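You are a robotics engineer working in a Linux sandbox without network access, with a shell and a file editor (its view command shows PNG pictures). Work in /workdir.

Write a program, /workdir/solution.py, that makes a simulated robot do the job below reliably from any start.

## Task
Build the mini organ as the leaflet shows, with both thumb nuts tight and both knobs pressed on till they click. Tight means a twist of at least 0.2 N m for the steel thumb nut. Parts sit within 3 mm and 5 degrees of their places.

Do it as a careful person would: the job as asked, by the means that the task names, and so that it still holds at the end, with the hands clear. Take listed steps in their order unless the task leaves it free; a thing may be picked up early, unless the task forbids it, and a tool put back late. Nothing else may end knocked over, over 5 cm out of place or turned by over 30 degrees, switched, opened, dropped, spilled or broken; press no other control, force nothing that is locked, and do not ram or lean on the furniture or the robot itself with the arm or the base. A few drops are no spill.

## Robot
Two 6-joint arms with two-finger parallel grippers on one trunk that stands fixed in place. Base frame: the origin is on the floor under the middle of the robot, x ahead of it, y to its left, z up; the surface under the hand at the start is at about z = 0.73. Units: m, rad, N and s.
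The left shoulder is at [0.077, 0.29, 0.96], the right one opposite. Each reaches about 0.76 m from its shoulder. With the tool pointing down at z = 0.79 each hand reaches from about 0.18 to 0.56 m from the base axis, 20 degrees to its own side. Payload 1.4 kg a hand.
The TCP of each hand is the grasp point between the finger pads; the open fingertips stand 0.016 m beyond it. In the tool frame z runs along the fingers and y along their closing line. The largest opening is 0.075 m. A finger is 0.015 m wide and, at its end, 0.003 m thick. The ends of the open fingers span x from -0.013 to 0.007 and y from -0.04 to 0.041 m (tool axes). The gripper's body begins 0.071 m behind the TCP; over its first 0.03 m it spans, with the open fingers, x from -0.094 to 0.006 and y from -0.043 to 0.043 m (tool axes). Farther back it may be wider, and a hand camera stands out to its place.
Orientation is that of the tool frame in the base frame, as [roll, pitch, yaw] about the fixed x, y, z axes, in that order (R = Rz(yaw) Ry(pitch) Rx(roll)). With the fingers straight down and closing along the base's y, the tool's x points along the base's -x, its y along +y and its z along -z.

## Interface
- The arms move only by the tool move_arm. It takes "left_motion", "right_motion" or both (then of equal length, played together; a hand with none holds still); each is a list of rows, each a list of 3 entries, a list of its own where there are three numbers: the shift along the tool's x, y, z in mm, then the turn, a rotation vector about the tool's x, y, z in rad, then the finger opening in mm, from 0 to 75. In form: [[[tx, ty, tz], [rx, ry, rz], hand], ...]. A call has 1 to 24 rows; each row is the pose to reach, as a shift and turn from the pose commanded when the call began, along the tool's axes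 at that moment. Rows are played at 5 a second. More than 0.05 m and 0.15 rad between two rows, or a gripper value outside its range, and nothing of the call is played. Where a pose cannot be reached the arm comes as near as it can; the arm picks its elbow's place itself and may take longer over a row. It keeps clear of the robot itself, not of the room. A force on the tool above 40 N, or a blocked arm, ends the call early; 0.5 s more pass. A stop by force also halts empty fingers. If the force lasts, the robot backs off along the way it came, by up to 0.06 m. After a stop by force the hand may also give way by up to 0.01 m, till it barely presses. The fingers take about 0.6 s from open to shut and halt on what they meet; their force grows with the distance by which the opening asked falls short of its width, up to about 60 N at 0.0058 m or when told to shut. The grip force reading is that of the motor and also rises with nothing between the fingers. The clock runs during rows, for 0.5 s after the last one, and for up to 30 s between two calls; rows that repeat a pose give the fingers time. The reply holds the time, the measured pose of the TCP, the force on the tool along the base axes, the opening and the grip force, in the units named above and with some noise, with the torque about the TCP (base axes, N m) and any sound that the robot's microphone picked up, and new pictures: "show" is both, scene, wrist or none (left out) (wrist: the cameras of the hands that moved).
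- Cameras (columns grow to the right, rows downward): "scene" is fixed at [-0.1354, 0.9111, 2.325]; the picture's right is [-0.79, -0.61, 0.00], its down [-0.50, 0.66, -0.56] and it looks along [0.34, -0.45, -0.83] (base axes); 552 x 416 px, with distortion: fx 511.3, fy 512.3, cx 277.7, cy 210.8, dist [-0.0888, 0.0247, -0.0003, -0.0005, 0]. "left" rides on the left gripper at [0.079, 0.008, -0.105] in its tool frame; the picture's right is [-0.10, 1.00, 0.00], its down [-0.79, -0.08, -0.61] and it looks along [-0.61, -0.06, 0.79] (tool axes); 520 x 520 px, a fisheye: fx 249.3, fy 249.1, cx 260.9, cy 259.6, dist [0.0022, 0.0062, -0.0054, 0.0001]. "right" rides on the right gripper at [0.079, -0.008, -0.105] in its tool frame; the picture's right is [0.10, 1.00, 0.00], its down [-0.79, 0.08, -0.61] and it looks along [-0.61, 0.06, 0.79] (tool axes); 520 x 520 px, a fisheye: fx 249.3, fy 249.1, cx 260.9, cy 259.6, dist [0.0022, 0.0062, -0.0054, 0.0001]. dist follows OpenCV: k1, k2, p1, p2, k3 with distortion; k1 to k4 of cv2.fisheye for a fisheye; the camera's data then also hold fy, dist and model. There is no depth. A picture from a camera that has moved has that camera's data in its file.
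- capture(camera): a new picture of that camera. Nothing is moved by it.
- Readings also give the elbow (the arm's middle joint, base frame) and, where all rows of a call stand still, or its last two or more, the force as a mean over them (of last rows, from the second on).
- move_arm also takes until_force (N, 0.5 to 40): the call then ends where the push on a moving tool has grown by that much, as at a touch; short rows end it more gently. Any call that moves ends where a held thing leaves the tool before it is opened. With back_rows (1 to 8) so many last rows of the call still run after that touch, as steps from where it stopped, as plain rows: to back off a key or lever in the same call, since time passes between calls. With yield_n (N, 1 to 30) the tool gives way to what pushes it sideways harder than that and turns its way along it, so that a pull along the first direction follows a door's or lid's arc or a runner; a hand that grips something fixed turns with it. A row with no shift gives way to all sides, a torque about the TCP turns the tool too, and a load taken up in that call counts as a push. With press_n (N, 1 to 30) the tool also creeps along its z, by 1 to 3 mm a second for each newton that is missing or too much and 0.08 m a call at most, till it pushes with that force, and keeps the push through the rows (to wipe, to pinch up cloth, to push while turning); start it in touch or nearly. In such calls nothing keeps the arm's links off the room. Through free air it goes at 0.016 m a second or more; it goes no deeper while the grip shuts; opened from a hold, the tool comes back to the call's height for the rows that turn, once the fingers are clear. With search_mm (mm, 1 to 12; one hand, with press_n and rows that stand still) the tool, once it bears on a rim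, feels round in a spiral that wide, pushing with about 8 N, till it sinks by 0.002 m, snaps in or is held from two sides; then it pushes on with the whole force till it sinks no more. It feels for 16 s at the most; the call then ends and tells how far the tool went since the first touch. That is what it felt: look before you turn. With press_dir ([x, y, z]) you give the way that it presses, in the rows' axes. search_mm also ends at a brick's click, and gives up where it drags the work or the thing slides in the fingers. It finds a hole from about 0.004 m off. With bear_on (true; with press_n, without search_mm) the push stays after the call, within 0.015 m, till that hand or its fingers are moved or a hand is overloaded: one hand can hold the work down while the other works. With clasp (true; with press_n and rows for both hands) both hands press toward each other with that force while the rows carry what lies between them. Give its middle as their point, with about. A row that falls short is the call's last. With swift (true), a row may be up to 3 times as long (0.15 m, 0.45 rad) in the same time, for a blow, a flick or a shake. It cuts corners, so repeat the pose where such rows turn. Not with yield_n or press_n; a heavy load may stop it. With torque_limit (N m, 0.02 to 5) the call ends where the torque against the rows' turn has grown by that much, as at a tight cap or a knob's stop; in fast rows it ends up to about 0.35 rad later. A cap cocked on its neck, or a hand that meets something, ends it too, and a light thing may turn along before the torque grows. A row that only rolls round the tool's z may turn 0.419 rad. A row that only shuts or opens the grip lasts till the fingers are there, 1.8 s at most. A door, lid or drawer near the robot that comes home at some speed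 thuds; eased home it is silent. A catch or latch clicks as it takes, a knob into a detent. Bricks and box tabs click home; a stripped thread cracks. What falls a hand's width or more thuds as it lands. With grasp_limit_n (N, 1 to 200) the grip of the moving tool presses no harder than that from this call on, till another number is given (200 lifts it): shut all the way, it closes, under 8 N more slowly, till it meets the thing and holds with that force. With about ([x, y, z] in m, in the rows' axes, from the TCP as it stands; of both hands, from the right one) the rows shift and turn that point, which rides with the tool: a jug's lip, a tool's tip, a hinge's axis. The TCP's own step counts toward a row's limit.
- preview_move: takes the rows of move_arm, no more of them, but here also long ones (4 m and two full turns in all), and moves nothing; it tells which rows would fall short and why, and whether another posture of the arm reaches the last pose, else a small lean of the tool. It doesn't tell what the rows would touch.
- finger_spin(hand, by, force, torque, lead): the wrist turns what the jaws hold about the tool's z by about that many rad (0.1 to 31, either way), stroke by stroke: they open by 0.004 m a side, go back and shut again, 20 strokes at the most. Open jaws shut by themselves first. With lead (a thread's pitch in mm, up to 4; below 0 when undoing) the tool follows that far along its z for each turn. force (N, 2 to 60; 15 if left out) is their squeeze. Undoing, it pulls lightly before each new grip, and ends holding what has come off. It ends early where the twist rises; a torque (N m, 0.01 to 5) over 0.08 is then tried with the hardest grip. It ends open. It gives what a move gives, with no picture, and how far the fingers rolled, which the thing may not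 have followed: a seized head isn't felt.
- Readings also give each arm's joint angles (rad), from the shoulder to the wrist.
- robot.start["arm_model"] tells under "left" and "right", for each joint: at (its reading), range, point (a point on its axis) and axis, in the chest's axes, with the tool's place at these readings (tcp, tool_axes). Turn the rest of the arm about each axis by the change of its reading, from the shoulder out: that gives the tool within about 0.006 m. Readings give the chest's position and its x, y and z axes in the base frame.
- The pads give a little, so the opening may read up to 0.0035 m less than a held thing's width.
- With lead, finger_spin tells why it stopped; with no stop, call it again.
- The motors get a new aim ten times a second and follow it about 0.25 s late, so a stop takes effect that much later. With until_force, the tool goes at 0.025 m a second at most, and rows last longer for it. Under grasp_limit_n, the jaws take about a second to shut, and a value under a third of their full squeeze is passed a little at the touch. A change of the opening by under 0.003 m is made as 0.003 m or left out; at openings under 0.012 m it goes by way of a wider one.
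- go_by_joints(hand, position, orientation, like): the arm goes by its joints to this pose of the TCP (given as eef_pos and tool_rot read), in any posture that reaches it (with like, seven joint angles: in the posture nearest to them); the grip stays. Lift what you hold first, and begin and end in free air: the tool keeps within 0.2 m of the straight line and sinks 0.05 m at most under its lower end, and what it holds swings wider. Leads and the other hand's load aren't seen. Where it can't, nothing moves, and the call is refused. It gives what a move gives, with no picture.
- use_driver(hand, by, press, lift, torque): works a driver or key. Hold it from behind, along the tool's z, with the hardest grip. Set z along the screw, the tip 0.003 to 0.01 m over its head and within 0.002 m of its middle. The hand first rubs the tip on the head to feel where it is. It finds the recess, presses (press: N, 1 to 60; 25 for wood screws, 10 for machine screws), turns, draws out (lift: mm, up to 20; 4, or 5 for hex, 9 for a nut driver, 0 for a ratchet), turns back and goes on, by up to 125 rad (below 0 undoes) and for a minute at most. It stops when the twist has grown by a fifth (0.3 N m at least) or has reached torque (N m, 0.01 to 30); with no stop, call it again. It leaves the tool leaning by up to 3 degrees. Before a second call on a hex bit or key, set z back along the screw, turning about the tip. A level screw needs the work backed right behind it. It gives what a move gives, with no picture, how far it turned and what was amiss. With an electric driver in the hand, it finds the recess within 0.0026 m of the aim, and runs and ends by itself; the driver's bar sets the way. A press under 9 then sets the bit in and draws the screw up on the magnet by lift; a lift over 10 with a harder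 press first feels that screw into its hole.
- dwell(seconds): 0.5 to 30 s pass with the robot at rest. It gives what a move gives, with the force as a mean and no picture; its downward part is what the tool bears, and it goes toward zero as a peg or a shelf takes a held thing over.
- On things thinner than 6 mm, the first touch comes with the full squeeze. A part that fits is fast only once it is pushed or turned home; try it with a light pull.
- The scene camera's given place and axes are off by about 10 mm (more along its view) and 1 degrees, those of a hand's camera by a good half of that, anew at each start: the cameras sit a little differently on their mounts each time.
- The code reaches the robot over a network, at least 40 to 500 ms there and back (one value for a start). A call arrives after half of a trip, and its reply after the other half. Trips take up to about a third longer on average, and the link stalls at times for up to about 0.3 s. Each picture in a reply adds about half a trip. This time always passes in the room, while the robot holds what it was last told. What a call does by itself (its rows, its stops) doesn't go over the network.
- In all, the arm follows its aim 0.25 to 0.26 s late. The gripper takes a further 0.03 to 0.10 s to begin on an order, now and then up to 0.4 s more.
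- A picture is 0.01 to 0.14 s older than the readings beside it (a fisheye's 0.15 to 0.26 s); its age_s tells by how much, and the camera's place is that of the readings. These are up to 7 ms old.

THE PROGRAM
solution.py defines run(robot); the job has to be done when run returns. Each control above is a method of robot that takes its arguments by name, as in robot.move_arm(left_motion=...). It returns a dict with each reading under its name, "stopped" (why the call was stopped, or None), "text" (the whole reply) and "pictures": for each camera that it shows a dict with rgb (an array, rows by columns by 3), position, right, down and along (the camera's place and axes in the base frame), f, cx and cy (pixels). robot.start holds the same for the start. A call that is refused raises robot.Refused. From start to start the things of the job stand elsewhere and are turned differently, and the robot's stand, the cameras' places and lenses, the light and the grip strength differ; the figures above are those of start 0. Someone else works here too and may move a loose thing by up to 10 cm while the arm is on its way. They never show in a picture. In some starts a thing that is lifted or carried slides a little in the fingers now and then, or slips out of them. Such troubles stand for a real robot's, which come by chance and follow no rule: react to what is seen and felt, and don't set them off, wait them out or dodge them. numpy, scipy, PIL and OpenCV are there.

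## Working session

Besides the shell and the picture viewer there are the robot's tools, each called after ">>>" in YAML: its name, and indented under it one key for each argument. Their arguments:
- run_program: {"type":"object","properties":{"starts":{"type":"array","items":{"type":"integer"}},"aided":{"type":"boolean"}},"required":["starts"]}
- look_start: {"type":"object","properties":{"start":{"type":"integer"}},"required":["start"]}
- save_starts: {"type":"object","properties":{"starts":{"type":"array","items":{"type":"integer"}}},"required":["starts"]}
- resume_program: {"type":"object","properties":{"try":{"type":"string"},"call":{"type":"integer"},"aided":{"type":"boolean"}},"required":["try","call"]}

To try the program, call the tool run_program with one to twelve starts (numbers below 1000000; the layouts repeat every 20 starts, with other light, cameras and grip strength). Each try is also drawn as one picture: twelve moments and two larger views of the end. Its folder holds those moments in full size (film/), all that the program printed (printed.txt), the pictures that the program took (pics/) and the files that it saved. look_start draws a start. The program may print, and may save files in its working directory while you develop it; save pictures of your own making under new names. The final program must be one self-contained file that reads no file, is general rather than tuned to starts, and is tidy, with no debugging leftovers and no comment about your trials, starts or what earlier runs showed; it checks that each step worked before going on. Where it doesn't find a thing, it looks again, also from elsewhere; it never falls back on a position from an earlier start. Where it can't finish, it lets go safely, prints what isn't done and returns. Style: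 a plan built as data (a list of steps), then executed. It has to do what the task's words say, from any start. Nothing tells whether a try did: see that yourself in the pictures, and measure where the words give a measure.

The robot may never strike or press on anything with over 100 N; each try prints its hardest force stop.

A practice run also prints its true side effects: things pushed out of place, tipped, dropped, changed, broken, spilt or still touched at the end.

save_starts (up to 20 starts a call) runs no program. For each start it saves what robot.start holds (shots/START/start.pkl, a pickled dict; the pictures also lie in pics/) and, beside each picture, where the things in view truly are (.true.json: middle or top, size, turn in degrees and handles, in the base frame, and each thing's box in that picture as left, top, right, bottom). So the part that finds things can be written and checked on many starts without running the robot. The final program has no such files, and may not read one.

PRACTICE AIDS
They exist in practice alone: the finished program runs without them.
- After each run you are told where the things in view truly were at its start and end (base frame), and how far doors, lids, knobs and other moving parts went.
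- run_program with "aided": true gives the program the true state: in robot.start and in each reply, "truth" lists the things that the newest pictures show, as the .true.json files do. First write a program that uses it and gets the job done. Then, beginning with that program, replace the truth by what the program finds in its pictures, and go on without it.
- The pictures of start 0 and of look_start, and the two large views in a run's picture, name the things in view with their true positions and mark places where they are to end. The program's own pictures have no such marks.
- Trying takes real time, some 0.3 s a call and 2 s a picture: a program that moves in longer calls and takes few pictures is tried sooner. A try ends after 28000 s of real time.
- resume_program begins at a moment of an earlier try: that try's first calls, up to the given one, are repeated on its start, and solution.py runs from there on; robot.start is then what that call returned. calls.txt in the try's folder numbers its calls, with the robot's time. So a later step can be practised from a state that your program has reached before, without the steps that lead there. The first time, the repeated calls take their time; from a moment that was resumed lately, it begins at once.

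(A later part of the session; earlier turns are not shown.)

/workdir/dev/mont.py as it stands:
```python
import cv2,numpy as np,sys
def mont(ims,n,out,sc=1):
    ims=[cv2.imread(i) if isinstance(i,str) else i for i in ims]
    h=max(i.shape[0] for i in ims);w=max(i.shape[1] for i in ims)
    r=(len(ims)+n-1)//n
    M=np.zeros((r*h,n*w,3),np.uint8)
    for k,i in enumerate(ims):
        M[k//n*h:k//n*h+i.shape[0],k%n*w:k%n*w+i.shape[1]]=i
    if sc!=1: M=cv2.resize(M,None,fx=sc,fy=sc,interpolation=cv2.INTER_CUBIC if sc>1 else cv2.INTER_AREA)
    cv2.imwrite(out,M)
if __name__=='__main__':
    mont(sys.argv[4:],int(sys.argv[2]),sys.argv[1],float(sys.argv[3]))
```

```bash
cd /workdir; cat src/80_* src/85_* src/88_*
```

```text
# ---------------------------------------------------------------- looking around

class Watcher:
    """Both arms, and what they know about the scene."""

    # Places to look at on each side, from the case as it is first found: ahead, outward, and the outward yaw.
    SURVEY = [(-60, 40, -20), (-110, 130, -70), (-100, 250, 0), (-90, 390, 50), (70, 390, 10), (70, 250, -30)]

    def __init__(self, robot):
        self.belief = Belief()
        self.scene = Scene(self.belief)
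        self.arms = [Arm(robot, self.belief, name) for name in ('left', 'right')]

    def look(self, arm, target=None, search=False):
        """Learns from a picture. It is searched for all things if asked, and otherwise for those just lost."""
        look, known = Look(self.scene, arm, arm.picture()), len(self.scene.things)
        if arm.finger_views < 6 and arm.gap > WIDE_OPEN - 2:
            look.follow_fingers()
        look.follow_all(target)
        if not self.scene.case:
            look.discover_case()
        if search and self.scene.case:
            self.scene.mat.add(look.view, arm.camera)
            look.discover(PATCHES[1:])
        elif len(self.scene.things) < known:
            look.discover(self.scene.missing())
        return look

    def give_way_to(self, arm):
        for other in self.arms:
            if other is not arm:
                other.park()

    def look_at(self, arm, place, yaw, search=True):
        tool = arm.viewpoint(place, yaw)
        if tool is not None:
            self.give_way_to(arm)
            arm.opening = WIDE_OPEN
            arm.travel(tool, show='wrist')
            self.look(arm, search=search)

    def survey(self):
        for y, x in itertools.product((30, 180, -150), (420, 520, 320)):
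            if not self.scene.case:
                self.look_at(self.arms[y < 0], (x, y), 0, search=False)
        if not self.scene.case:
            raise Stuck('the case is not to be seen')
        middle = self.scene.case.pose[:2, 3]
        for arm in self.arms:
            for ahead, outward, yaw in self.SURVEY:
                self.look_at(arm, middle + (ahead, outward * arm.side), yaw * DEG * arm.side)
        self.search(self.scene.mat.tour(), lambda: not self.scene.missing())

    def search(self, places, found):
        """Looks at one place after the other till the test is met."""
        for place in places:
            if not found():
                note('search', place, [p.kinds[0] for p in self.scene.missing()])
                self.look_at(self.arms[int(place[1] < 0)], place, 0)

    def around_loss(self):
        """Places near the one where a thing was last lost, each given only once."""
        place, self.scene.last_loss = self.scene.last_loss, None
        return [] if place is None else [place[:2] + step for step in ((0, 0), (60, 90), (-60, 90), (-60, -90), (60, -90))]


# ---------------------------------------------------------------- handling things

class Handler(Watcher):
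    """Takes things up and puts them down."""

    GRIPS = {'strip': 18, 'board': 40}

    def __init__(self, robot):
        super().__init__(robot)
        self.planner, self.last_move = Planner(self.scene, self.arms), None

    def approach(self, move):
        """Brings the open fingers to both sides of a thing; False if it is not as it was thought to be."""
        arm, thing, planned = move.arm, move.thing, move.thing.pose
        self.give_way_to(arm)
        arm.opening = WIDE_OPEN
        top = apply(planned, thing.shape.corners)[:, 2].max() - apply(planned @ move.taken, (0, 0, FINGER_TIP))[2]
        for height, way in ((HOVER, arm.travel), (min(top, 20) + 6, arm.go)):
            way(shift(z=height) @ thing.pose @ move.taken, show='wrist')
            found = thing in self.look(arm, thing).found
            note('pick', thing.kind, found, 'moved', offset(planned, thing.pose) / spread(1, 1), 'miss', arm.miss(shift(z=height) @ thing.pose @ move.taken))
            astray = length(arm.miss(shift(z=height) @ thing.pose @ move.taken)) > 0.3 * height + 6
            if not found or astray or (abs(offset(planned, thing.pose)) > spread(10, 12)).any():
                return False
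            arm.opening, room = self.planner.opening(thing, thing.pose, move.taken, move.grasp.width)
            if room < 5 and height == HOVER:
                arm.set_fingers(arm.opening)
        for _ in range(2):
            if abs(arm.miss(shift(z=height) @ thing.pose @ move.taken) @ arm.pose[:3, 1]) > 0.5 * room:
                arm.go(shift(z=height - 2) @ thing.pose @ move.taken)
        arm.go(thing.pose @ move.taken, touching=True)
        return length(arm.miss(thing.pose @ move.taken)) < 4

    def pick(self, move):
        """Takes hold of a thing, and tells whether that worked."""
        arm, thing, width = move.arm, move.thing, move.grasp.width
        if self.approach(move):
            arm.set_fingers(0, grasp_limit_n=self.GRIPS.get(thing.kind, 55))
            error = offset(arm.pose @ shift(z=FINGER_TIP), thing.pose @ move.taken @ shift(z=FINGER_TIP))
            note('shut', error / spread(1, 1), 'gap %.1f of %.1f' % (arm.gap, width), arm.reply[arm.name + '_grip_force'])
            if -4 < arm.gap - width < 2:
                slid = nudged(shift(z=FINGER_TIP), error * (1, 0, 1, 0, 1, 0)) @ shift(z=-FINGER_TIP)
                thing.pass_to(arm, slid @ inverse(move.grasp.tool), spread((0.7, 0.7, 1), 1))
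                self.last_move = move
                return True
            arm.set_fingers(max(arm.gap, width) + 7)
            self.belief.loosen(thing, Scene.FLAT)
        note('PICK FAILED', thing.kind)
        arm.rise()
        thing.best_view = 0.
        thing.failed_grasps.append(move.taken)
        if len(thing.failed_grasps) > 3 and thing in self.scene.loose():
            self.scene.forget(thing)
        return False

    def carry(self, move, way, frame, **options):
        """Moves the held thing to a pose in one of the arm's ways, and looks at it there."""
        arm, thing = move.arm, move.thing
        way(frame @ inverse(self.as_held(move)), show='wrist', **options)
        if arm.gap < move.grasp.width - 5:
            self.scene.forget(thing)
            raise Stuck(f'the {thing.kind} has slipped out of the fingers')
        look = self.look(arm)
        note('carry', 'FT'[thing in look.found] + 'FT'[self.scene.case in look.found], offset(inverse(move.grasp.tool), thing.local) / spread(1, 1), *(['at', offset(self.scene.case.pose @ move.seat, thing.pose) / spread(1, 1)] if move.seat is not None else []))
        return look

    @staticmethod
    def slide(move):
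        """How the held thing has shifted and turned between the pads."""
        pads = shift(z=FINGER_TIP - 5)
        return offset(pads, move.thing.local @ move.grasp.tool @ pads)

    def as_held(self, move):
        """The thing's pose in the hand, without a wide swing, which setting it down undoes."""
        slide, pads = self.slide(move), shift(z=FINGER_TIP - 5)
        if length(slide[3:]) < 10 * DEG:
            return move.thing.local
        return pads @ shift(*slide[:3]) @ inverse(move.grasp.tool @ pads)

    def put(self, move):
        arm, thing, place = move.arm, move.thing, move.place @ move.grasp.rest
        self.carry(move, arm.travel, shift(z=45) @ place)
        arm.go(shift(z=-0.8) @ place @ inverse(self.as_held(move)), touching=True)
        resting = arm.pose @ self.as_held(move)
        thing.pass_to(None, flat(*resting[:2, 3], MAT_TOP, heading(resting)), spread((2, 2, 0.3), (0.3, 0.3, 2)))
        arm.set_fingers(self.planner.opening(thing, place, move.grasp.tool, move.grasp.width)[0])
        arm.rise(show='wrist')
        self.look(arm)

    def free_hands(self):
        """Puts down what is still held, and raises both hands."""
        move = self.last_move
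        if move and move.thing.parent is move.arm and move.thing in self.scene.things:
            self.put(self.planner.plan_put([move._replace(cost=0)], [], []) or move)
        for arm in self.arms:
            if arm.pose[2, 3] < TRAVEL_HEIGHT - 15:
                arm.set_fingers(arm.gap + 6)
                arm.rise()

    def rake(self, move):
        arm, thing = move.arm, move.thing
        self.give_way_to(arm)
        arm.opening = WIDE_OPEN
        arm.travel(shift(z=HOVER) @ thing.pose @ move.taken, show='wrist')
        if thing in self.look(arm, thing).found:
            step = (move.place - thing.pose)[:2, 3]
            arm.go(thing.pose @ move.taken, touching=True)
            arm.go(shift(*step + 12 * unit(step)) @ thing.pose @ move.taken, pace=15, touching=True)
            thing.pass_to(None, move.place, spread((6, 6, 0.3), (0.3, 0.3, 5)))
            arm.go(shift(*-6 * unit(step), 25) @ arm.pose)
            self.look_at(arm, move.place[:2, 3], 0)

    def pull(self, move):
        """Draws the case over the mat."""
        arm, case = move.arm, move.thing
        goal = move.place @ inverse(case.local)
        arm.go(goal, push=4 * unit((goal - arm.pose)[:3, 3]), pace=12)
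        note('pulled', arm.miss(goal), offset(goal, arm.pose)[3:] / DEG, arm.reply[arm.name + '_contact_force'])
        arm.go(shift(*arm.miss(goal)[:2]) @ goal, touching=True)
        case.pass_to(None, flat(*case.pose[:2, 3], MAT_TOP, heading(case.pose)), spread((5, 5, 0.2), (0.1, 0.1, 4)))
        arm.set_fingers(move.grasp.width + 10)
        arm.rise()
        self.look_at(arm, case.pose[:2, 3] - (40, 0), 0, search=False)
        note('case at', case.pose[:3, 3], heading(case.pose) / DEG)


# ---------------------------------------------------------------- building

class Builder(Handler):
    """Fits the parts into the case."""

    # How far over its seat a part first meets the pins that guide it, and where these enter it.
    ENTRIES = {'board': (7, [(0, 66, 0), (0, -66, 0)]), 'strip': (3.5, [(0, 85, 0), (0, -85, 0)]),
               **dict.fromkeys(WHITE_KEYS, (21, [(58.1, 0, 0), (-51.9, 0, 0)])), 'black key': (21, [(34.7, 0, 0), (-46, 0, 0)]),
               'cover': (23, [(0, STUD_Y, 0), (0, -STUD_Y, 0)]), 'nut': (8, [(0, 0, 0)]), 'knob': (9.5, [(0, 0, 0)])}
    # Where a part is aimed, from its seat, each time that it has not gone on.
    AIMS = [(0, 0), (0, 0), (1.1, 0), (-1.1, 0), (0, 1.1), (0, -1.1)]

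    def clear_way(self, thing, place):
        """Puts aside all that lies between a thing and a place."""
        for _ in range(12):
            self.search(self.around_loss(), lambda: not self.scene.missing())
            others = self.planner.in_the_way(thing, place)
            if not others:
                return
            move = self.choose(others, None, [self.planner.swept(thing, place)])
            if not move:
                break
            if self.pick(move):
                self.put(move)
        raise Stuck(f'the way for the {thing.kind} cannot be cleared')

    def bring_near(self):
        """Draws the case to where both hands can work on it from above."""
        place = self.planner.handy_place()
        note('handy', place[:2, 3], 'from', self.scene.case.pose[:2, 3])
        for _ in range(3):
            if length((place - self.scene.case.pose)[:2, 3]) > 9:
                self.clear_way(self.scene.case, place)
                move = self.planner.plan_pull(place)
                if move and self.pick(move):
                    self.pull(move)

    def get_at(self, thing, looked):
        """Looks closely at a thing that cannot be taken or, if that has been done, rakes it nearer."""
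        if not looked:
            thing.best_view = 0.
            return self.look_at(self.arms[int(thing.pose[1, 3] < 0)], thing.pose[:2, 3], 0)
        move = self.planner.plan_rake(thing)
        if not move:
            raise Stuck(f'the {thing.kind} cannot be reached')
        note('RAKE', move.place[:2, 3])
        self.clear_way(thing, move.place)
        self.rake(move)

    def choose(self, things, seat, reserved=()):
        move = None
        for thing in things:
            move = self.planner.plan(thing, seat, reserved, move.cost if move else np.inf) or move
        note('PLAN', move and (move.thing.kind, move.thing.pose[:2, 3].round().tolist(), move.arm.name, 'cost %.1f' % move.cost, apply(move.grasp.tool, (0, 0, 16)).round().tolist(), 'pitch %.0f' % (lean(move.grasp.tool) / -DEG + 180), move.place is not None and move.place[:2, 3].round().tolist()))
        return move

    def fetch(self, kind, seat):
        """Takes up a thing of a kind so that it can be seated, and tells how."""
        looked = False
        for _ in range(8):
            self.search(self.around_loss(), lambda: not self.scene.missing())
            self.search(self.scene.mat.tour(), lambda: self.scene.loose(kind))
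            if not self.scene.loose(kind):
                raise Stuck(f'no {kind} is to be seen')
            move = self.choose(self.scene.loose(kind), seat)
            if not move:
                self.get_at(self.scene.loose(kind)[0], looked)
                looked = True
                continue
            origin = move.thing.pose
            if self.pick(move):
                if move.place is None:
                    return move._replace(place=origin)
                self.put(move)
        raise Stuck(f'the {kind} could not be taken up')

    def over_seat(self, move, height, aim=(0, 0)):
        return self.scene.case.pose @ shift(*aim, height) @ move.seat

    def misfit(self, move):
        """Where the thing's holes are, from their places on the seat, along the axes of the case."""
        return apply(inverse(self.scene.case.pose) @ move.thing.pose - move.seat, self.ENTRIES[move.thing.kind][1])

    def line_up(self, move, aim):
        """Brings the held thing just over its pins."""
        arm, entry = move.arm, self.ENTRIES[move.thing.kind][0]
        self.carry(move, arm.travel, self.over_seat(move, entry + 28))
        if (abs(self.slide(move)) > spread((12, 5, 7), 10)).any():
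            raise Stuck(f'the {move.thing.kind} has slid in the fingers')
        for height in (4, 3, 2.5, 2):
            self.carry(move, arm.go, self.over_seat(move, entry + height, aim))
            if abs(self.misfit(move)[:, :2] - aim).max() < (0.8 if move.thing.kind in ROUND else 1.1):
                break

    def lower(self, move, aim):
        """Lowers the held thing onto its pins, and tells whether it went down."""
        entry, drop = self.ENTRIES[move.thing.kind][0], min(self.planner.drop(move.thing, move.seat, move.grasp), 7)
        for height in [entry - 7] * (entry > 15) + [drop - 1]:
            self.carry(move, move.arm.go, self.over_seat(move, height, aim), touching=True)
            if self.misfit(move)[:, 2].max() > max(height, 0) + (5 if move.thing.kind == 'knob' else 3.2):
                return False
        return True

    def set_on(self, kind, seat, goes_on):
        """Fetches a thing and brings it over its seat till it goes on. It is still held afterwards."""
        move = self.fetch(kind, seat)
        for aim in self.AIMS:
            self.line_up(move, aim)
            if goes_on(move, aim):
                return move
            note('NOT ON', kind, self.misfit(move))
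        raise Stuck(f'the {kind} does not go on')

    def let_go(self, move):
        move.thing.pass_to(self.scene.case, move.seat, spread((0.5, 0.5, 1.5), 0.7))
        move.arm.set_fingers(move.grasp.width + 4)

    def sits(self, move):
        """Raises the hand, and tells whether the thing is seen on its seat."""
        move.arm.rise(show='wrist')
        found = move.thing in self.look(move.arm, move.thing).found
        note('SEATED', move.thing.kind, found, offset(move.seat, move.thing.local) / spread(1, 1))
        return found and abs(self.misfit(move)).max() < 2

    def press(self, move, force):
        """Presses on top of a thing that has been let go, with the fingers shut."""
        arm, tool = move.arm, self.over_seat(move, 0) @ move.grasp.tool
        tips = apply(move.grasp.tool, (0, 0, FINGER_TIP))
        depth = 60 * (1 - move.thing.shape.entries(tips + 60 * UP, tips[None]).min().clip(0, 1))
        arm.set_fingers(0)
        arm.go(shift(z=depth + 12) @ tool, show='wrist')
        self.look(arm)
        arm.go(shift(z=depth) @ tool, touching=True)
        arm.go(shift(z=depth) @ tool, push=-force * UP)
        arm.go(shift(z=depth) @ tool, touching=True)
        move.thing.pass_to(self.scene.case, move.seat, spread((0.5, 0.5, 1.5), 0.7))

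    def insert(self, kind, seat):
        move = self.set_on(kind, seat, self.lower)
        self.let_go(move)
        if not self.sits(move):
            self.press(move, 4)
            self.sits(move)

    def press_on(self, kind, seat):
        move = self.set_on(kind, seat, self.lower)
        arm, tool = move.arm, self.over_seat(move, 0) @ inverse(move.thing.local)
        arm.sounds = ''
        for force in (17, 26):
            if 'snap' not in arm.sounds:
                arm.go(tool, push=-force * UP)
                note('pushed', arm.reply[arm.name + '_contact_force'], arm.sounds)
        arm.go(tool, push=-UP)
        self.let_go(move)
        self.sits(move)
        if 'snap' not in arm.sounds:
            self.press(move, 24)
            self.sits(move)

    STROKE = 1.5

    def roll(self, move, wrist, height, aim=(0, 0), **options):
        """Turns the hand about the stud till its last joint stands at an angle."""
        arm, nut = move.arm, move.thing
        held = nut.local if nut.parent is arm else inverse(move.grasp.tool)
        angles = np.linspace(0, wrist - arm.joints[5], 2 + int(abs(wrist - arm.joints[5]) / ROLL_STEP))
        axis = flat(*self.over_seat(move, height, aim)[:3, 3], heading(arm.pose) + np.pi)
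        done = arm.sweep([axis @ pointing(angle, 0) @ shift(*-held[:3, 3]) for angle in angles[1:]], **options)
        note('roll', done, 'j6 %.2f' % arm.joints[5], 'twist %.2f' % arm.twist, 'F', arm.reply[arm.name + '_contact_force'], 'at', apply(inverse(self.scene.case.pose) @ arm.pose, held[:3, 3]) - move.seat[:3, 3], 'gap %.1f' % arm.gap, arm.reply[arm.name + '_grip_force'])
        return done

    def start_thread(self, move, aim):
        """Sets the held nut on its stud, turns it back and forth, and tells whether it then holds against a light pull."""
        arm = move.arm
        self.carry(move, arm.go, self.over_seat(move, 5, aim), touching=True)
        self.carry(move, arm.go, self.over_seat(move, 5, aim), push=-2.5 * UP)
        for wrist in (self.STROKE, -self.STROKE):
            self.roll(move, wrist, 5, aim, push=-2.5 * UP, torque_limit=0.2, show='wrist')
            self.look(arm)
            note('nut at', self.misfit(move))
        before = self.misfit(move)[0, 2]
        self.roll(move, arm.joints[5], before + 9, show='wrist')
        self.look(arm)
        after = self.misfit(move)[0, 2]
        note('PULL', before, after)
        self.roll(move, arm.joints[5], before - 4)
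        return True

    def run_down(self, move):
        """Turns the nut stroke by stroke till it resists."""
        arm, nut = move.arm, move.thing
        nut.pass_to(self.scene.case, shift(z=self.misfit(move)[0, 2]) @ move.seat, spread((0.3, 0.3, 2), 0.5))
        for _ in range(24):
            arm.opening = move.grasp.width + 14
            self.roll(move, self.STROKE, 1.5 + 0.6 * self.misfit(move)[0, 2].clip(0, 7), show='wrist')
            self.belief.loosen(nut, spread((0, 0, 1), 0))
            look = self.look(arm, nut)
            note('NUT', [t.kind for t in look.found if t.parent or t.kind == 'case'], self.misfit(move), self.scene.case.pose[:2, 3], heading(self.scene.case.pose) / DEG)
            arm.opening = 0
            if not self.roll(move, -self.STROKE, 0.6 * self.misfit(move)[0, 2].clip(0, 7), grasp_limit_n=NUT_GRIP, torque_limit=0.2) or arm.twist > 0.15:
                if self.tighten(move):
                    return

    def tighten(self, move):
        arm = move.arm
        for _ in range(14):
            self.roll(move, arm.joints[5] - 0.065, 0, push=-8 * UP, grasp_limit_n=55)
            if arm.twist > 0.55:
                break
        tight = arm.twist > 0.3
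        self.roll(move, arm.joints[5], 0)
        return tight

    def screw_on(self, kind, seat):
        move = self.set_on(kind, seat, self.start_thread)
        self.run_down(move)
        self.let_go(move)
        self.sits(move)
```

```bash
cd /workdir; cat dev/x3.py dev/x2.py dev/rec.py dev/build.sh dev/n.sh dev/v.py dev/txt.py dev/mock.py dev/ed.py dev/core.py; nproc; free -g
```

```text
ROLL_STEP={1:.3,12:.14,14:.3,0:.3,4:.2,5:.3,6:.3}.get(START%20,.3);NUT_GRIP={1:10,12:20,14:20,0:35,4:10,5:15,6:15}.get(START%20,15)
KEYS=[(k,shift(-14.1,WHITE_PLACES[n],20)) for k,ns in (('C/F key',(0,3)),('D/G/A key',(1,4,5)),('E/B key',(2,6)),('high C key',(7,))) for n in ns]+[('black key',shift(9.3,y,20)) for y in BLACK_PLACES]
def experiment(r):
    w = Builder(r); w.survey(); snap(w);w.bring_near();snap(w)
    B=('board',shift(72,0,16.2));S=('strip',shift(-29,0,12));C=('cover',shift(61.2,0,42.8));N=[('nut',shift(61.2,s*106,54.8)) for s in(1,-1)];K=[('knob',shift(72,s*35,56.6)) for s in (1,-1)]
    steps={3:KEYS[5:8],18:KEYS[5:8],7:[B,S]+KEYS[:8]}.get(START%20,[C]+N[::1 if START%2 else -1])
    for k,s in steps:
        for _ in range(2):
            if r.t>430: return
            try: {'nut':w.screw_on,'knob':w.press_on}.get(k,w.insert)(k,s);break
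            except Stuck as e: note('STUCK',e);w.free_hands()
        snap(w)
KEYS=[(k,shift(-14.1,WHITE_PLACES[n],20)) for k,ns in (('C/F key',(0,3)),('D/G/A key',(1,4,5)),('E/B key',(2,6)),('high C key',(7,))) for n in ns]+[('black key',shift(9.3,y,20)) for y in BLACK_PLACES]
def state(w,move,tag):
    a=move.arm;note(tag,'tool over seat',offset(w.over_seat(move,0)@move.grasp.tool,a.pose)/spread(1,1),'F',a.reply[a.name+'_contact_force'],'M',a.reply[a.name+'_wrist_torque'],'gap %.1f'%a.gap)
def nut(w,kind,seat):
    move=w.fetch(kind,seat);a=move.arm;t=move.thing;w.line_up(move)
    for h in (8,5): w.carry(move,a.go,w.over_seat(move,h),touching=True);state(w,move,'down')
    snap(w,move)
    t.pass_to(w.scene.case,inverse(w.scene.case.pose)@t.pose,spread(1,1))
    for by in (6.3,31,31):
        a.spin(by=by,force=20,torque=0.3,lead=1.);note('SPIN',a.reply['text'].split('t: ')[0][:400]);state(w,move,'spun')
        stop=a.reply['stopped'];w.belief.loosen(t,spread(2,1));k=w.look(a,also=[t]);note('nut',t in k.found,w.misfit(move))
        if stop and by>7: break
    w.let_go(move)
def knob(w,kind,seat):
    move=w.fetch(kind,seat);a=move.arm;t=move.thing;w.line_up(move)
    for h in (5,0): w.carry(move,a.go,w.over_seat(move,h),touching=True);state(w,move,'down')
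    snap(w,move)
    for f in (8,16,26): w.carry(move,a.go,w.over_seat(move,0),push=(0,0,-f));state(w,move,'push')
    w.carry(move,a.go,w.over_seat(move,0),touching=True)
    w.let_go(move)
def experiment(r):
    w = Builder(r); w.survey(); snap(w);w.bring_near();snap(w)
    B=('board',shift(72,0,16.2));S=('strip',shift(-29,0,12));C=('cover',shift(61.2,0,42.8));N=[('nut',shift(61.2,s*106,54.8)) for s in(1,-1)];K=[('knob',shift(72,s*35,56)) for s in (1,-1)]
    steps={1:[B,C]+N[:1],14:[B,C]+K[1:],12:[B,C]+N[:1],0:[B,C]+K[:1],8:[C]+N[:1],4:[B]+K,11:[S]+KEYS[:4],2:[C],3:KEYS[:2]+KEYS[5:8],19:KEYS[7:8]+KEYS[8:10],18:KEYS[5:8]}[START%20]
    for k,s in steps:
        for _ in range(2):
            if r.t>520: return
            try: {'nut':nut,'knob':knob}.get(k,Builder.insert)(w,k,s);break
            except Stuck as e: note('STUCK',e)
        snap(w)

# ================= development recorder
import os as _os, pickle as _pk, time as _time, traceback as _tb
np.set_printoptions(precision=1, suppress=True, linewidth=200)
cv2.setNumThreads(1)
try:
    import ctypes as _ct
        for _n in ('scipy_openblas_set_num_threads64_', 'scipy_openblas_set_num_threads', 'openblas_set_num_threads'):
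            if hasattr(_ct.CDLL(_l), _n): getattr(_ct.CDLL(_l), _n)(1)
except Exception: pass
class Rec:
    me = None
    def __init__(s, robot):
        s.r, s.start, s.Refused, s.n, s.t, s.picn = robot, robot.start, robot.Refused, 0, robot.start.get('t', 0), {'left': 0, 'right': 0}
        s.f = open('rec.pkl', 'wb'); s.txt = open('notes.txt', 'w'); Rec.me = s; s.put('start', {}, robot.start)
    def put(s, name, kw, d):
        d = dict(d); pics = d.get('pictures') or {}
        for k in pics: s.picn[k] = s.n
        d['pictures'] = {k: dict(v, rgb=cv2.imencode('.png', v['rgb'])[1]) for k, v in pics.items()}
        s.t = d.get('t', s.t); _pk.dump(('call', s.n, name, kw, d), s.f); s.f.flush()
        if d.get('stopped') or 'as far as' in d.get('text', ''): note('STOP', name, d.get('stopped'), d['text'][:200].replace('\n', ' | '))
        for line in d.get('text', '').split('\n'):
            if 'heard' in line: note('SOUND', line[:150])
    def __getattr__(s, name):
        if name.startswith('__'): raise AttributeError(name)
        def call(**kw):
            d = getattr(s.r, name)(**kw); s.n += 1; s.put(name, kw, d); return d
        return call
def note(*a):
    if Rec.me: print('%3d %5.0f' % (Rec.me.n, Rec.me.t), *a, file=Rec.me.txt, flush=True)
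    else: print(*a)
class _P(_pk.Pickler):
    def persistent_id(s, o):
        if o is Rec.me and o is not None: return ('robot',)
        if isinstance(o, type) and globals().get(o.__name__) is o: return ('cls', o.__name__)
def unsnap(path, robot):
    class U(_pk.Unpickler):
        def persistent_load(s, p): return robot if p[0] == 'robot' else globals()[p[1]]
    return U(open(path, 'rb')).load()
def snap(w, extra=None):
    with open('snap_%04d.pkl' % Rec.me.n, 'wb') as f: _P(f).dump((w, extra))
_look = Watcher.look
def _look2(self, arm, *a, **k):
    t0 = _time.process_time(); before = list(self.scene.things); look = _look(self, arm, *a, **k)
    ms = [dict(kind=t.kind, parent=getattr(t.parent, 'kind', t.parent and 'hand'), ok=look.believable(t.kind, m), pose=m.pose, step=m.step, uv=m.search_lines()[0] if len(m.index) else [], hits=getattr(m, 'hits', []),
               sc=[m.edges, m.paint, m.clear, m.holes, m.shown, m.surprise]) for t, m in look.matches.items()]
    if before != self.scene.things: note('things +', [t.kind for t in self.scene.things if t not in before], '-', [t.kind for t in before if t not in self.scene.things])
    if Rec.me: _pk.dump(('look', Rec.me.picn[arm.name], arm.name, ms, dict(camera=arm.camera, tool=arm.pose, gap=arm.gap, errors=arm.errors.copy(), things=[(t.kind, t.pose, getattr(t.parent, 'kind', t.parent and 'hand')) for t in self.scene.things], cpu=_time.process_time() - t0)), Rec.me.f)
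    return look
Watcher.look = _look2
START = int((_os.getcwd().split('start') + ['0'])[1].split('_')[0] or 0)
def run(robot):
    r = Rec(robot)
    try: experiment(r)
    except Exception: note(_tb.format_exc()); print(_tb.format_exc()[-400:])
    note('end cpu', _time.process_time()); r.f.close(); print('calls', r.n, 't', r.t, 'cpu %.0f' % _time.process_time())
#!/bin/bash
# usage: build.sh [experiment file]
cd /workdir
if [ -z "$1" ]; then cat src/[0-9]*.py | grep -v '^ *note(' > solution.py; else cat src/[0-9]*.py dev/rec.py dev/$1 > solution.py; fi
python -m py_compile solution.py && rm -rf __pycache__ && wc -l solution.py
#!/bin/bash
# usage: n.sh run from to
awk -v a=${2:-0} -v b=${3:-99999} '($1+0>=a && $1+0<=b) || $1+0==0' /workdir/runs/$1/notes.txt | sed 's/  */ /g; s/\[ /[/g; s/ \]/]/g; s/| .*_eef_pos.*//; s/-0\. /0 /g; s/\. / /g; s/True/T/g; s/False/F/g; s/\(\.[0-9]\)[0-9]\{4,\}/\1/g' | cut -c1-${W:-190}
"""v.py [-s scale] [-c y0,y1,x0,x1] [-n cols] [-r] run:n,n,n ...  pictures with their matches"""
import sys,pickle,glob,cv2,numpy as np
from mont import mont
a=sys.argv[1:];sc=1;crop=(20,400,60,460);cols=4;raw=False;gamma=.75
def records(run):
    f=open(glob.glob('/workdir/runs/%s/rec.pkl'%run)[0],'rb');out=[]
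    while True:
        try: out.append(pickle.load(f))
        except Exception: return out
while a[0][0]=='-':
    o=a.pop(0)
    if o=='-s': sc=float(a.pop(0))
    if o=='-c': crop=tuple(map(int,a.pop(0).split(',')))
    if o=='-n': cols=int(a.pop(0))
    if o=='-g': gamma=float(a.pop(0))
    if o=='-r': raw=True
ims=[]
for x in a:
    run,ns=x.split(':');R=records(run.replace('.','_start'))
    for n in map(int,ns.split(',')):
        c=[r for r in R if r[0]=='call' and r[1]>=n and r[4]['pictures']][0];n=c[1]
        for k,p in c[4]['pictures'].items():
            rgb=cv2.imdecode(p['rgb'],1);im=cv2.resize((255*(rgb[...,::-1]/255.)**gamma).astype(np.uint8),None,fx=sc,fy=sc,interpolation=cv2.INTER_CUBIC)
            for r in R:
                if r[0]=='look' and r[1]==n and not raw:
                    print(run,n,[(m['kind'][:4],m['parent'],' '.join('%.2f'%v for v in m['sc'])) for m in r[3] if m['parent'] or m['kind']=='case' or not m['ok']])
                    for m in r[3]:
                        for q,h in zip(m['uv'],m['hits']): cv2.circle(im,tuple(np.round(((q+.5)*sc-.5)*8).astype(int)),5,((0,255,0) if m['ok'] else (0,255,255)) if h>.5 else (255,0,255),-1,cv2.LINE_AA,3)
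            if k!='scene': im=np.ascontiguousarray(im[int(crop[0]*sc):int(crop[1]*sc),int(crop[2]*sc):int(crop[3]*sc)][::-1,::-1])
            cv2.putText(im,'%s:%d'%(run,n),(3,14),0,.5,(0,255,255),1);ims.append(im)
mont(ims,cols,'v/a.png')
import pickle,sys
def calls(run):
    f=open(f'/workdir/runs/{run}/rec.pkl','rb')
    while True:
        try: r=pickle.load(f)
        except Exception: return
        if r[0]=='call': yield r
if __name__=='__main__':
    run=sys.argv[1].replace('.','_start');want=[int(x) for x in sys.argv[2:]]
    for _,n,name,kw,d in calls(run):
        if n in want: print(n,name,{k:v for k,v in kw.items() if 'motion' not in k},'|',' ; '.join(l for l in d['text'].split('\n') if not any(w in l for w in('elbow','chest','tool_rot'))))
"""smoke test without pictures: mock.py run snap"""
from core import *
import types
exec(open('rec.py').read().split('class _P')[1].join(['import pickle as _pk\nclass _P','']).split('def snap')[0])
np.set_printoptions(precision=1,suppress=True,linewidth=200)
class Mock:
    class Refused(Exception): pass
    def __init__(s): s.t=0;s.n=0;s.turned=0
    def attach(s,w): s.w=w;s.d=dict(w.arms[0].reply);s.cmd={a.name:a.command for a in w.arms}
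    def capture(s,camera): return dict(pictures={camera:None})
    def move_arm(s,**kw):
        h='left' if 'left_motion' in kw else 'right';a=s.w.arms[h=='right'];rows=kw[h+'_motion'];assert 1<=len(rows)<=24,len(rows)
        P=[s.cmd[h]]+[nudged(s.cmd[h],np.r_[r[0],r[1]]) for r in rows];k=3 if kw.get('swift') else 1
        for p,q in zip(P,P[1:]): o=offset(p,q);assert length(o[:3])<=50*k and length(o[3:])<=.15*k,(o,kw.keys())
        assert 0<=rows[-1][2]<=75
        s.cmd[h]=c=P[-1];j=a.chain.solve(c)[0];s.t+=.2*len(rows)+1;s.n+=1;gap=rows[-1][2]
        fr=sys._getframe()
        while fr and 'move' not in fr.f_locals: fr=fr.f_back
        if gap==0 and fr: gap=fr.f_locals['move'].grasp.width-1
        if kw.get('torque_limit'): s.turned+=1
        if gap>60: s.turned=0
        s.d=dict(s.d,stopped=None,text='',pictures={h:None} if kw.get('show') else {},t=s.t,heard='snap' if s.n%2 else '',**{h+'_eef_pos':c[:3,3]/1000,h+'_tool_rot':Rotation.from_matrix(c[:3,:3]).as_euler('xyz'),h+'_finger_gap':gap/1000,h+'_joint angles':np.insert(j,2,0),h+'_wrist_torque':[0,0,.6*(s.turned>5)]})
        return s.d
def _look(self,arm,target=None,search=False): arm.picture();return types.SimpleNamespace(found=set(self.scene.things),matches={})
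Watcher.look=_look
def world(path):
    r=Mock();w,_=unsnap(path,r);r.attach(w);w.last_move=None
    for a in w.arms: a.sounds=''
    for t in w.scene.things: t.failed_grasps=[]
    return r,w
if __name__=='__main__':
    r,w=world(sorted(glob.glob('/workdir/runs/%s/snap*'%sys.argv[1].replace('.','_start')))[0]);START=int(sys.argv[3])
    exec(open(sys.argv[2]).read());import core;[setattr(core,k,v) for k,v in list(globals().items()) if k.isupper()];snap=lambda *a:0;w.survey=lambda:0;Builder=lambda r:w
    experiment(r);print('done',r.n,r.t)
def sub(f,a,b,n=1):
    import glob
    f=glob.glob('/workdir/src/%s*.py'%f)[0] if '/' not in f else f
    s=open(f).read(); assert s.count(a)==n,(f,a,s.count(a)); open(f,'w').write(s.replace(a,b))
def between(f,a,b,new):
    import glob
    f=glob.glob('/workdir/src/%s*.py'%f)[0] if '/' not in f else f
    s=open(f).read(); assert s.count(a)==1,(f,a,s.count(a)); i=s.index(a); j=s.index(b,i+1) if b else len(s); open(f,'w').write(s[:i]+new+s[j:])
import os
os.environ.setdefault('OPENBLAS_NUM_THREADS','1')
import glob,time,sys,pickle
for _f in sorted(glob.glob('/workdir/src/[0-9]*.py')): exec(compile(open(_f).read(),_f,'exec'))
from lg import load,pic,show
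from mont import mont
import cam
np.set_printoptions(precision=2,suppress=True,linewidth=200)
def draw(picture,matches,sc=2,crop=(0,360),xc=(0,520),label='',gamma=.75):
    im=cv2.resize(np.ascontiguousarray((255*(picture['rgb'][...,::-1]/255.)**gamma).astype(np.uint8)),None,fx=sc,fy=sc,interpolation=cv2.INTER_CUBIC)
    for m in matches:
        if not len(m.index): continue
        uv=m.search_lines()[0]; hits=getattr(m,'hits',np.zeros(len(uv)))
        for q,hh in zip(uv,hits):
            cv2.circle(im,tuple(np.round(((q+.5)*sc-.5)*8).astype(int)),7,(0,255,0) if hh>.5 else (255,0,255),-1,cv2.LINE_AA,3)
    im=np.ascontiguousarray(im[int(crop[0]*sc):int(crop[1]*sc),int(xc[0]*sc):int(xc[1]*sc)][::-1,::-1]); cv2.putText(im,label,(3,14),0,.5,(0,255,255),1)
    return im
PC=dict(mat=(60,110,60),table=(120,190,220),brown=(30,60,110),orange=(0,140,255),felt=(160,60,200),red=(0,0,255),green=(0,255,0),blue=(255,120,0),white=(255,255,255),steel=(255,255,0),black=(90,0,90))
def classes(v,crop=(0,360)):
    im=sum(v.chances[k][...,None]*np.array(c) for k,c in PC.items()).clip(0,255).astype(np.uint8)
    return np.ascontiguousarray(im[crop[0]:crop[1]][::-1,::-1])
def records(run):
    f=open(glob.glob('/workdir/runs/%s/rec.pkl'%run)[0],'rb');out=[]
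    while True:
        try: out.append(pickle.load(f))
        except Exception: return out
def undo(d): return dict(d,pictures={k:dict(v,rgb=cv2.imdecode(v['rgb'],1)) for k,v in d['pictures'].items()})
class Replay:
    class Refused(Exception): pass
    def __init__(s,run,n=0):
        s.calls=[r for r in records(run) if r[0]=='call'];s.start=undo(s.calls[0][4]);s.n=n
    def __getattr__(s,name):
        def call(**kw):
            s.n+=1;return undo(s.calls[s.n][4])
        return call
def note(*a): print(*a)
def topmap(sc,s=None,k=2.):
    im=np.full((int(620/k),int(1150/k),3),255,np.uint8);o=sc.case.pose[:3,3] if sc.case else np.array([400,0,0])
    P=lambda p:np.round(np.c_[(575-p[:,1]+o[1])/k,(320-p[:,0]+o[0])/k]).astype(np.int32)
    cv2.polylines(im,[P(apply(sc.mat.frame,[(a*sc.mat.half[0],b*sc.mat.half[1],0) for a,b in((1,1),(1,-1),(-1,-1),(-1,1))]))],True,(0,120,0))
    for t in sc.things:
        for so in t.shape.solids:
            col={'white':(180,180,180),'hole':(0,0,255),None:(100,100,100),'grey':(255,255,0),'black':(0,0,0)}.get(so.paint) or PC[so.paint]
            cv2.fillConvexPoly(im,cv2.convexHull(P(apply(t.pose,so.corners))),col)
        if lean(t.pose)>.06: cv2.putText(im,'%d'%(lean(t.pose)/DEG),tuple(P(t.pose[None,:3,3])[0].tolist()),0,.4,(255,0,255))
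    for c in (aligned_truth(sc,s) if s is not None else []): cv2.circle(im,tuple(P(c['f'][None,:3,3])[0].tolist()),3,(255,0,0),1)
    cv2.putText(im,str(s),(4,14),0,.5,(0,0,0));return im
def aligned_truth(sc,s):
    T=cam.truth(s%20)
    for t in T: t['f']=flat(*np.array(t['centre'])*1000,(t['yaw']+90)*DEG)
    c=[t for t in T if 'case' in t['name']][0];A=flat(*sc.case.pose[:2,3],769,heading(sc.case.pose))@inverse(c['f'])
    for t in T: t['f']=A@t['f']
    return T
2
               total        used        free      shared  buff/cache   available
Mem:               3           0           3           0           0           3
Swap:              0           0           0
```

```bash
cd /workdir/dev; W=170 ./n.sh 012_start7 60 135
```

```text
 64 185 SEATED strip T [-0.3 0.3 3.1 0.1 0 -0.]
 64 185 PLAN ('C/F key', [486.0, 156.0], 'left', 'cost 1.2', [-8.0, 3.0, 10.0], 'pitch 5', F)
 66 196 pick C/F key T moved [-0.1 0.1 0 -0.2 0 0.] miss [1.3 1.9 -1.9]
 67 198 pick C/F key T moved [-0.2 0 0 -0.4 0 -0.] miss [-0.5 0.7 -1.1]
 69 201 shut [-1.4 -0.6 -2 0.2 -0.4 -0.2] gap 15.4 of 16.6 58.8
 71 207 carry TT [1.3 -0.2 3 -1 -0.2 -1.1] at [1.1 1.5 49.3 -0.8 0.4 -0.8]
 72 209 carry TT [1.3 -0.3 3 -1.1 -0.2 -1.1] at [0.7 -0.4 25 -0.4 -0.1 -0.2]
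 73 211 carry TT [1.3 -0.3 3 -1.2 -0.3 -1.] at [0.2 -0.3 15.4 -0.3 -0.4 -0.2]
 74 213 carry TT [1.4 -0.4 2.9 -1.3 -0.4 -1.] at [0.1 -0.5 9.4 -0.3 -0.2 -0.2]
 74 213 NOT ON C/F key [[0.1 -0.7 9.6]
 [0.1 -0.4 9.1]]
 75 215 carry TT [1.3 -0.3 3.1 -1.2 -0.1 -1.1] at [0 0.6 47.9 0.4 0.2 -0.2]
 76 217 carry TT [1.3 -0.3 3.1 -1.2 -0.2 -1.1] at [0.1 0.4 25.8 0.1 -0.2 -0.1]
 77 219 carry TT [1.3 -0.3 3 -1.3 -0.4 -1.] at [-0.3 -0.6 12.9 -0.1 -0.1 -0.]
 78 220 carry TT [1.3 -0.3 3 -1.3 -0.4 -1.] at [0.3 -1.2 9.1 -0.3 -0.2 -0.]
 78 220 NOT ON C/F key [[0.3 -1.2 9.3]
 [0.3 -1.2 8.9]]
 79 223 carry TT [1.4 -0.3 3.1 -1.1 -0.2 -1.] at [0.1 0.2 47.8 0.3 0.5 -0.2]
 80 225 carry TT [1.3 -0.3 3 -1.2 -0.2 -1.] at [1.4 -0.1 25.3 -0.3 -0.3 -0.]
 81 227 carry TT [1.3 -0.3 3 -1.2 -0.3 -0.9] at [0.8 -0.6 14.7 -0.2 -0.1 0.]
 82 228 carry TT [1.3 -0.3 2.9 -1.3 -0.4 -0.9] at [1 -0.5 9.1 -0.3 -0.1 -0.]
 82 228 NOT ON C/F key [[1 -0.5 9.2]
 [1 -0.5 8.9]]
 83 231 carry TT [1.3 -0.3 3.1 -1.3 -0.1 -1.] at [0.4 0.9 47.9 0.1 0.4 0.3]
 84 233 carry TT [1.3 -0.3 3.2 -1.3 -0.2 -1.] at [0.5 1.3 26 0 -0.3 0.4]
 85 234 carry TT [1.3 -0.3 3.2 -1.3 -0.2 -1.] at [-1.7 0.7 23.2 0.3 0 0.]
 86 236 carry TT [1.3 -0.3 3.1 -1.3 -0.3 -0.9] at [-0.3 -1.5 15.8 -0.3 -0.3 -0.]
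 87 238 carry TT [1.3 -0.3 3 -1.3 -0.4 -0.9] at [-0.1 -1.1 9.1 -0.1 -0.3 -0.1]
 87 238 NOT ON C/F key [[-0.1 -1.3 9.4]
 [-0.1 -1 8.9]]
 88 240 carry TT [1.3 -0.3 3.1 -1.1 -0.2 -1.] at [-0.2 0.3 48.8 0.4 0.3 -0.2]
 89 242 carry TT [1.3 -0.3 3.1 -1.2 -0.2 -1.] at [0.1 1.2 25.1 -0.1 0.1 0.]
 90 244 carry TT [1.3 -0.3 3 -1.2 -0.3 -0.9] at [0.9 -0.5 16.4 -0.6 -0.2 0.]
 91 246 carry TT [1.3 -0.3 2.9 -1.3 -0.4 -0.9] at [0.9 -0.6 9.4 -0.7 -0.2 0.]
 91 246 NOT ON C/F key [[0.9 -0.6 9.7]
 [0.9 -0.6 9.2]]
 92 248 carry TT [1.4 -0.3 3 -1.3 -0.2 -0.9] at [0 0.4 48.8 0 0.3 -0.1]
 93 250 carry TT [1.3 -0.3 3 -1.2 -0.3 -0.9] at [0.2 -1.4 25.5 -0.4 -0.1 0.]
 94 252 carry TT [1.3 -0.3 3 -1.1 -0.3 -0.9] at [-0.3 -0.6 13.9 0.3 -0.3 0.1]
 95 254 carry TT [1.3 -0.3 3 -1.2 -0.4 -0.8] at [0.3 -1.2 9.2 0.1 -0.3 -0.2]
 95 254 NOT ON C/F key [[0.3 -1.4 9.4]
 [0.3 -1.1 8.9]]
 95 254 STUCK the C/F key does not go on
 97 261 carry TT [1.4 -0.3 3 -1.3 -0.2 -0.9] at [145.2 142.7 27.5 0.2 0 -0.2]
100 267 PLAN ('C/F key', [479.0, 147.0], 'left', 'cost 1.2', [-8.0, 3.0, 10.0], 'pitch 5', F)
101 270 pick C/F key T moved [0 0 0.1 -0.2 0 -0.] miss [-0.4 -0.3 -0.7]
102 272 pick C/F key T moved [0 -0.1 0.2 -0.4 0 -0.] miss [0.3 0.4 -0.4]
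104 275 shut [-0.6 0 -0.4 -0.2 -0.1 -0.1] gap 15.4 of 16.6 58.9
106 281 carry TT [0.4 -0.1 1.8 -1.3 0.7 -0.3] at [-0.2 -0.1 50.1 -1.5 0.9 -0.3]
107 283 carry TT [0.4 -0.2 1.6 -1.4 0.3 -0.3] at [0.6 0.6 24.5 -0.2 -0.2 0.3]
108 284 carry TT [0.5 -0.2 1.3 -1.3 -0.1 -0.3] at [0.6 0.5 22.1 -0.1 -0.5 0.1]
108 284 NOT ON C/F key [[0.6 0.6 22.6]
 [0.6 0.4 21.6]]
109 287 carry TT [0.4 -0.1 1.7 -1.4 0.4 -0.4] at [0.7 0.6 48.6 0.3 0.5 -0.4]
110 289 carry TT [0.4 -0.2 1.6 -1.4 0.2 -0.4] at [0.5 0.7 25.3 -0.1 -0.2 -0.1]
111 290 carry TT [0.4 -0.2 1.3 -1.1 -0.1 -0.4] at [0.5 0.6 22 0.4 -0.6 0.]
111 290 NOT ON C/F key [[0.5 0.6 22.6]
 [0.5 0.5 21.5]]
112 293 carry TT [0.4 -0.1 1.6 -1.3 0.3 -0.5] at [-1.1 -0.8 48.5 0 0.5 -0.3]
113 295 carry TT [0.4 -0.2 1.4 -1.4 0 -0.4] at [0.1 -1 25.4 -0.4 -0.1 0.]
114 297 carry TT [0.5 -0.3 1.2 -1.4 -0.3 -0.4] at [0.9 -0.8 14 -0.2 -0.3 0.1]
115 298 carry TT [0.6 -0.4 0.9 -1.6 -0.4 -0.4] at [0.9 -0.8 7.2 -0.2 -0.3 0.]
117 302 SEATED C/F key T [0.6 -0.3 -0.1 0 0 -0.3]
117 302 PLAN ('C/F key', [309.0, 100.0], 'left', 'cost 0.0', [-12.0, 3.0, 4.0], 'pitch 5', F)
118 305 pick C/F key T moved [0 0.1 0 0 0 0.] miss [-0.8 -1.6 0.5]
119 308 pick C/F key T moved [0 0 0 -0.1 0 0.] miss [-1 0.6 -0.3]
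121 311 shut [0.1 0.1 -0.9 0.1 -0.3 0.2] gap 15.4 of 16.6 59.4
122 316 carry TT [0.4 -0.2 1.5 -1.2 0 -0.5] at [2.9 0.7 49.9 -1.1 0.2 -0.3]
123 318 carry TT [0.4 -0.2 1.6 -1.3 0 -0.6] at [0.1 -0.4 24.7 -0.4 0 0.1]
124 319 carry TT [0.3 -0.2 1.6 -1.3 -0.1 -0.6] at [-0.3 -0.3 14.3 -0.1 -0.3 0.1]
125 321 carry TT [0.5 -0.3 1.4 -1.4 -0.2 -0.6] at [-0.2 -0.4 -0.3 0.1 -0.1 0.1]
127 325 SEATED C/F key T [-0.2 0.3 -0.2 0.2 -0.1 -0.2]
127 325 PLAN ('D/G/A key', [309.0, 156.0], 'left', 'cost 0.0', [-12.0, 0.0, 4.0], 'pitch 5', F)
128 329 pick D/G/A key T moved [-0.1 0 0 0 0 0.] miss [0.5 0.7 -0.3]
129 332 pick D/G/A key T moved [-0.1 0 0 0 0 0.] miss [-1.2 0.5 -0.5]
131 335 shut [0.6 1 0.7 -0.4 0.3 0.1] gap 9.9 of 10.9 59.0
132 340 carry TT [-0.5 0 -0.3 -0.1 0.4 -0.5] at [0.1 -0.9 50.6 -0.3 0.3 -0.6]
133 342 carry TT [-0.5 0 -0.4 -0.1 0.3 -0.6] at [0.5 -0.6 25.6 0 -0.1 0.]
134 344 carry TT [-0.6 0 -0.4 -0.1 0.2 -0.6] at [0 -0.3 13.9 0 -0.1 0.]
135 346 carry TT [-0.4 0 -0.5 -0.1 0.2 -0.6] at [0.1 -0.6 -0.2 0 -0.1 0.]
```

```bash
cd /workdir/dev; python v.py -s 1.5 -n 3 012.7:71,72,73,74,76,77 >/dev/null; echo ok
```

```text
ok
```

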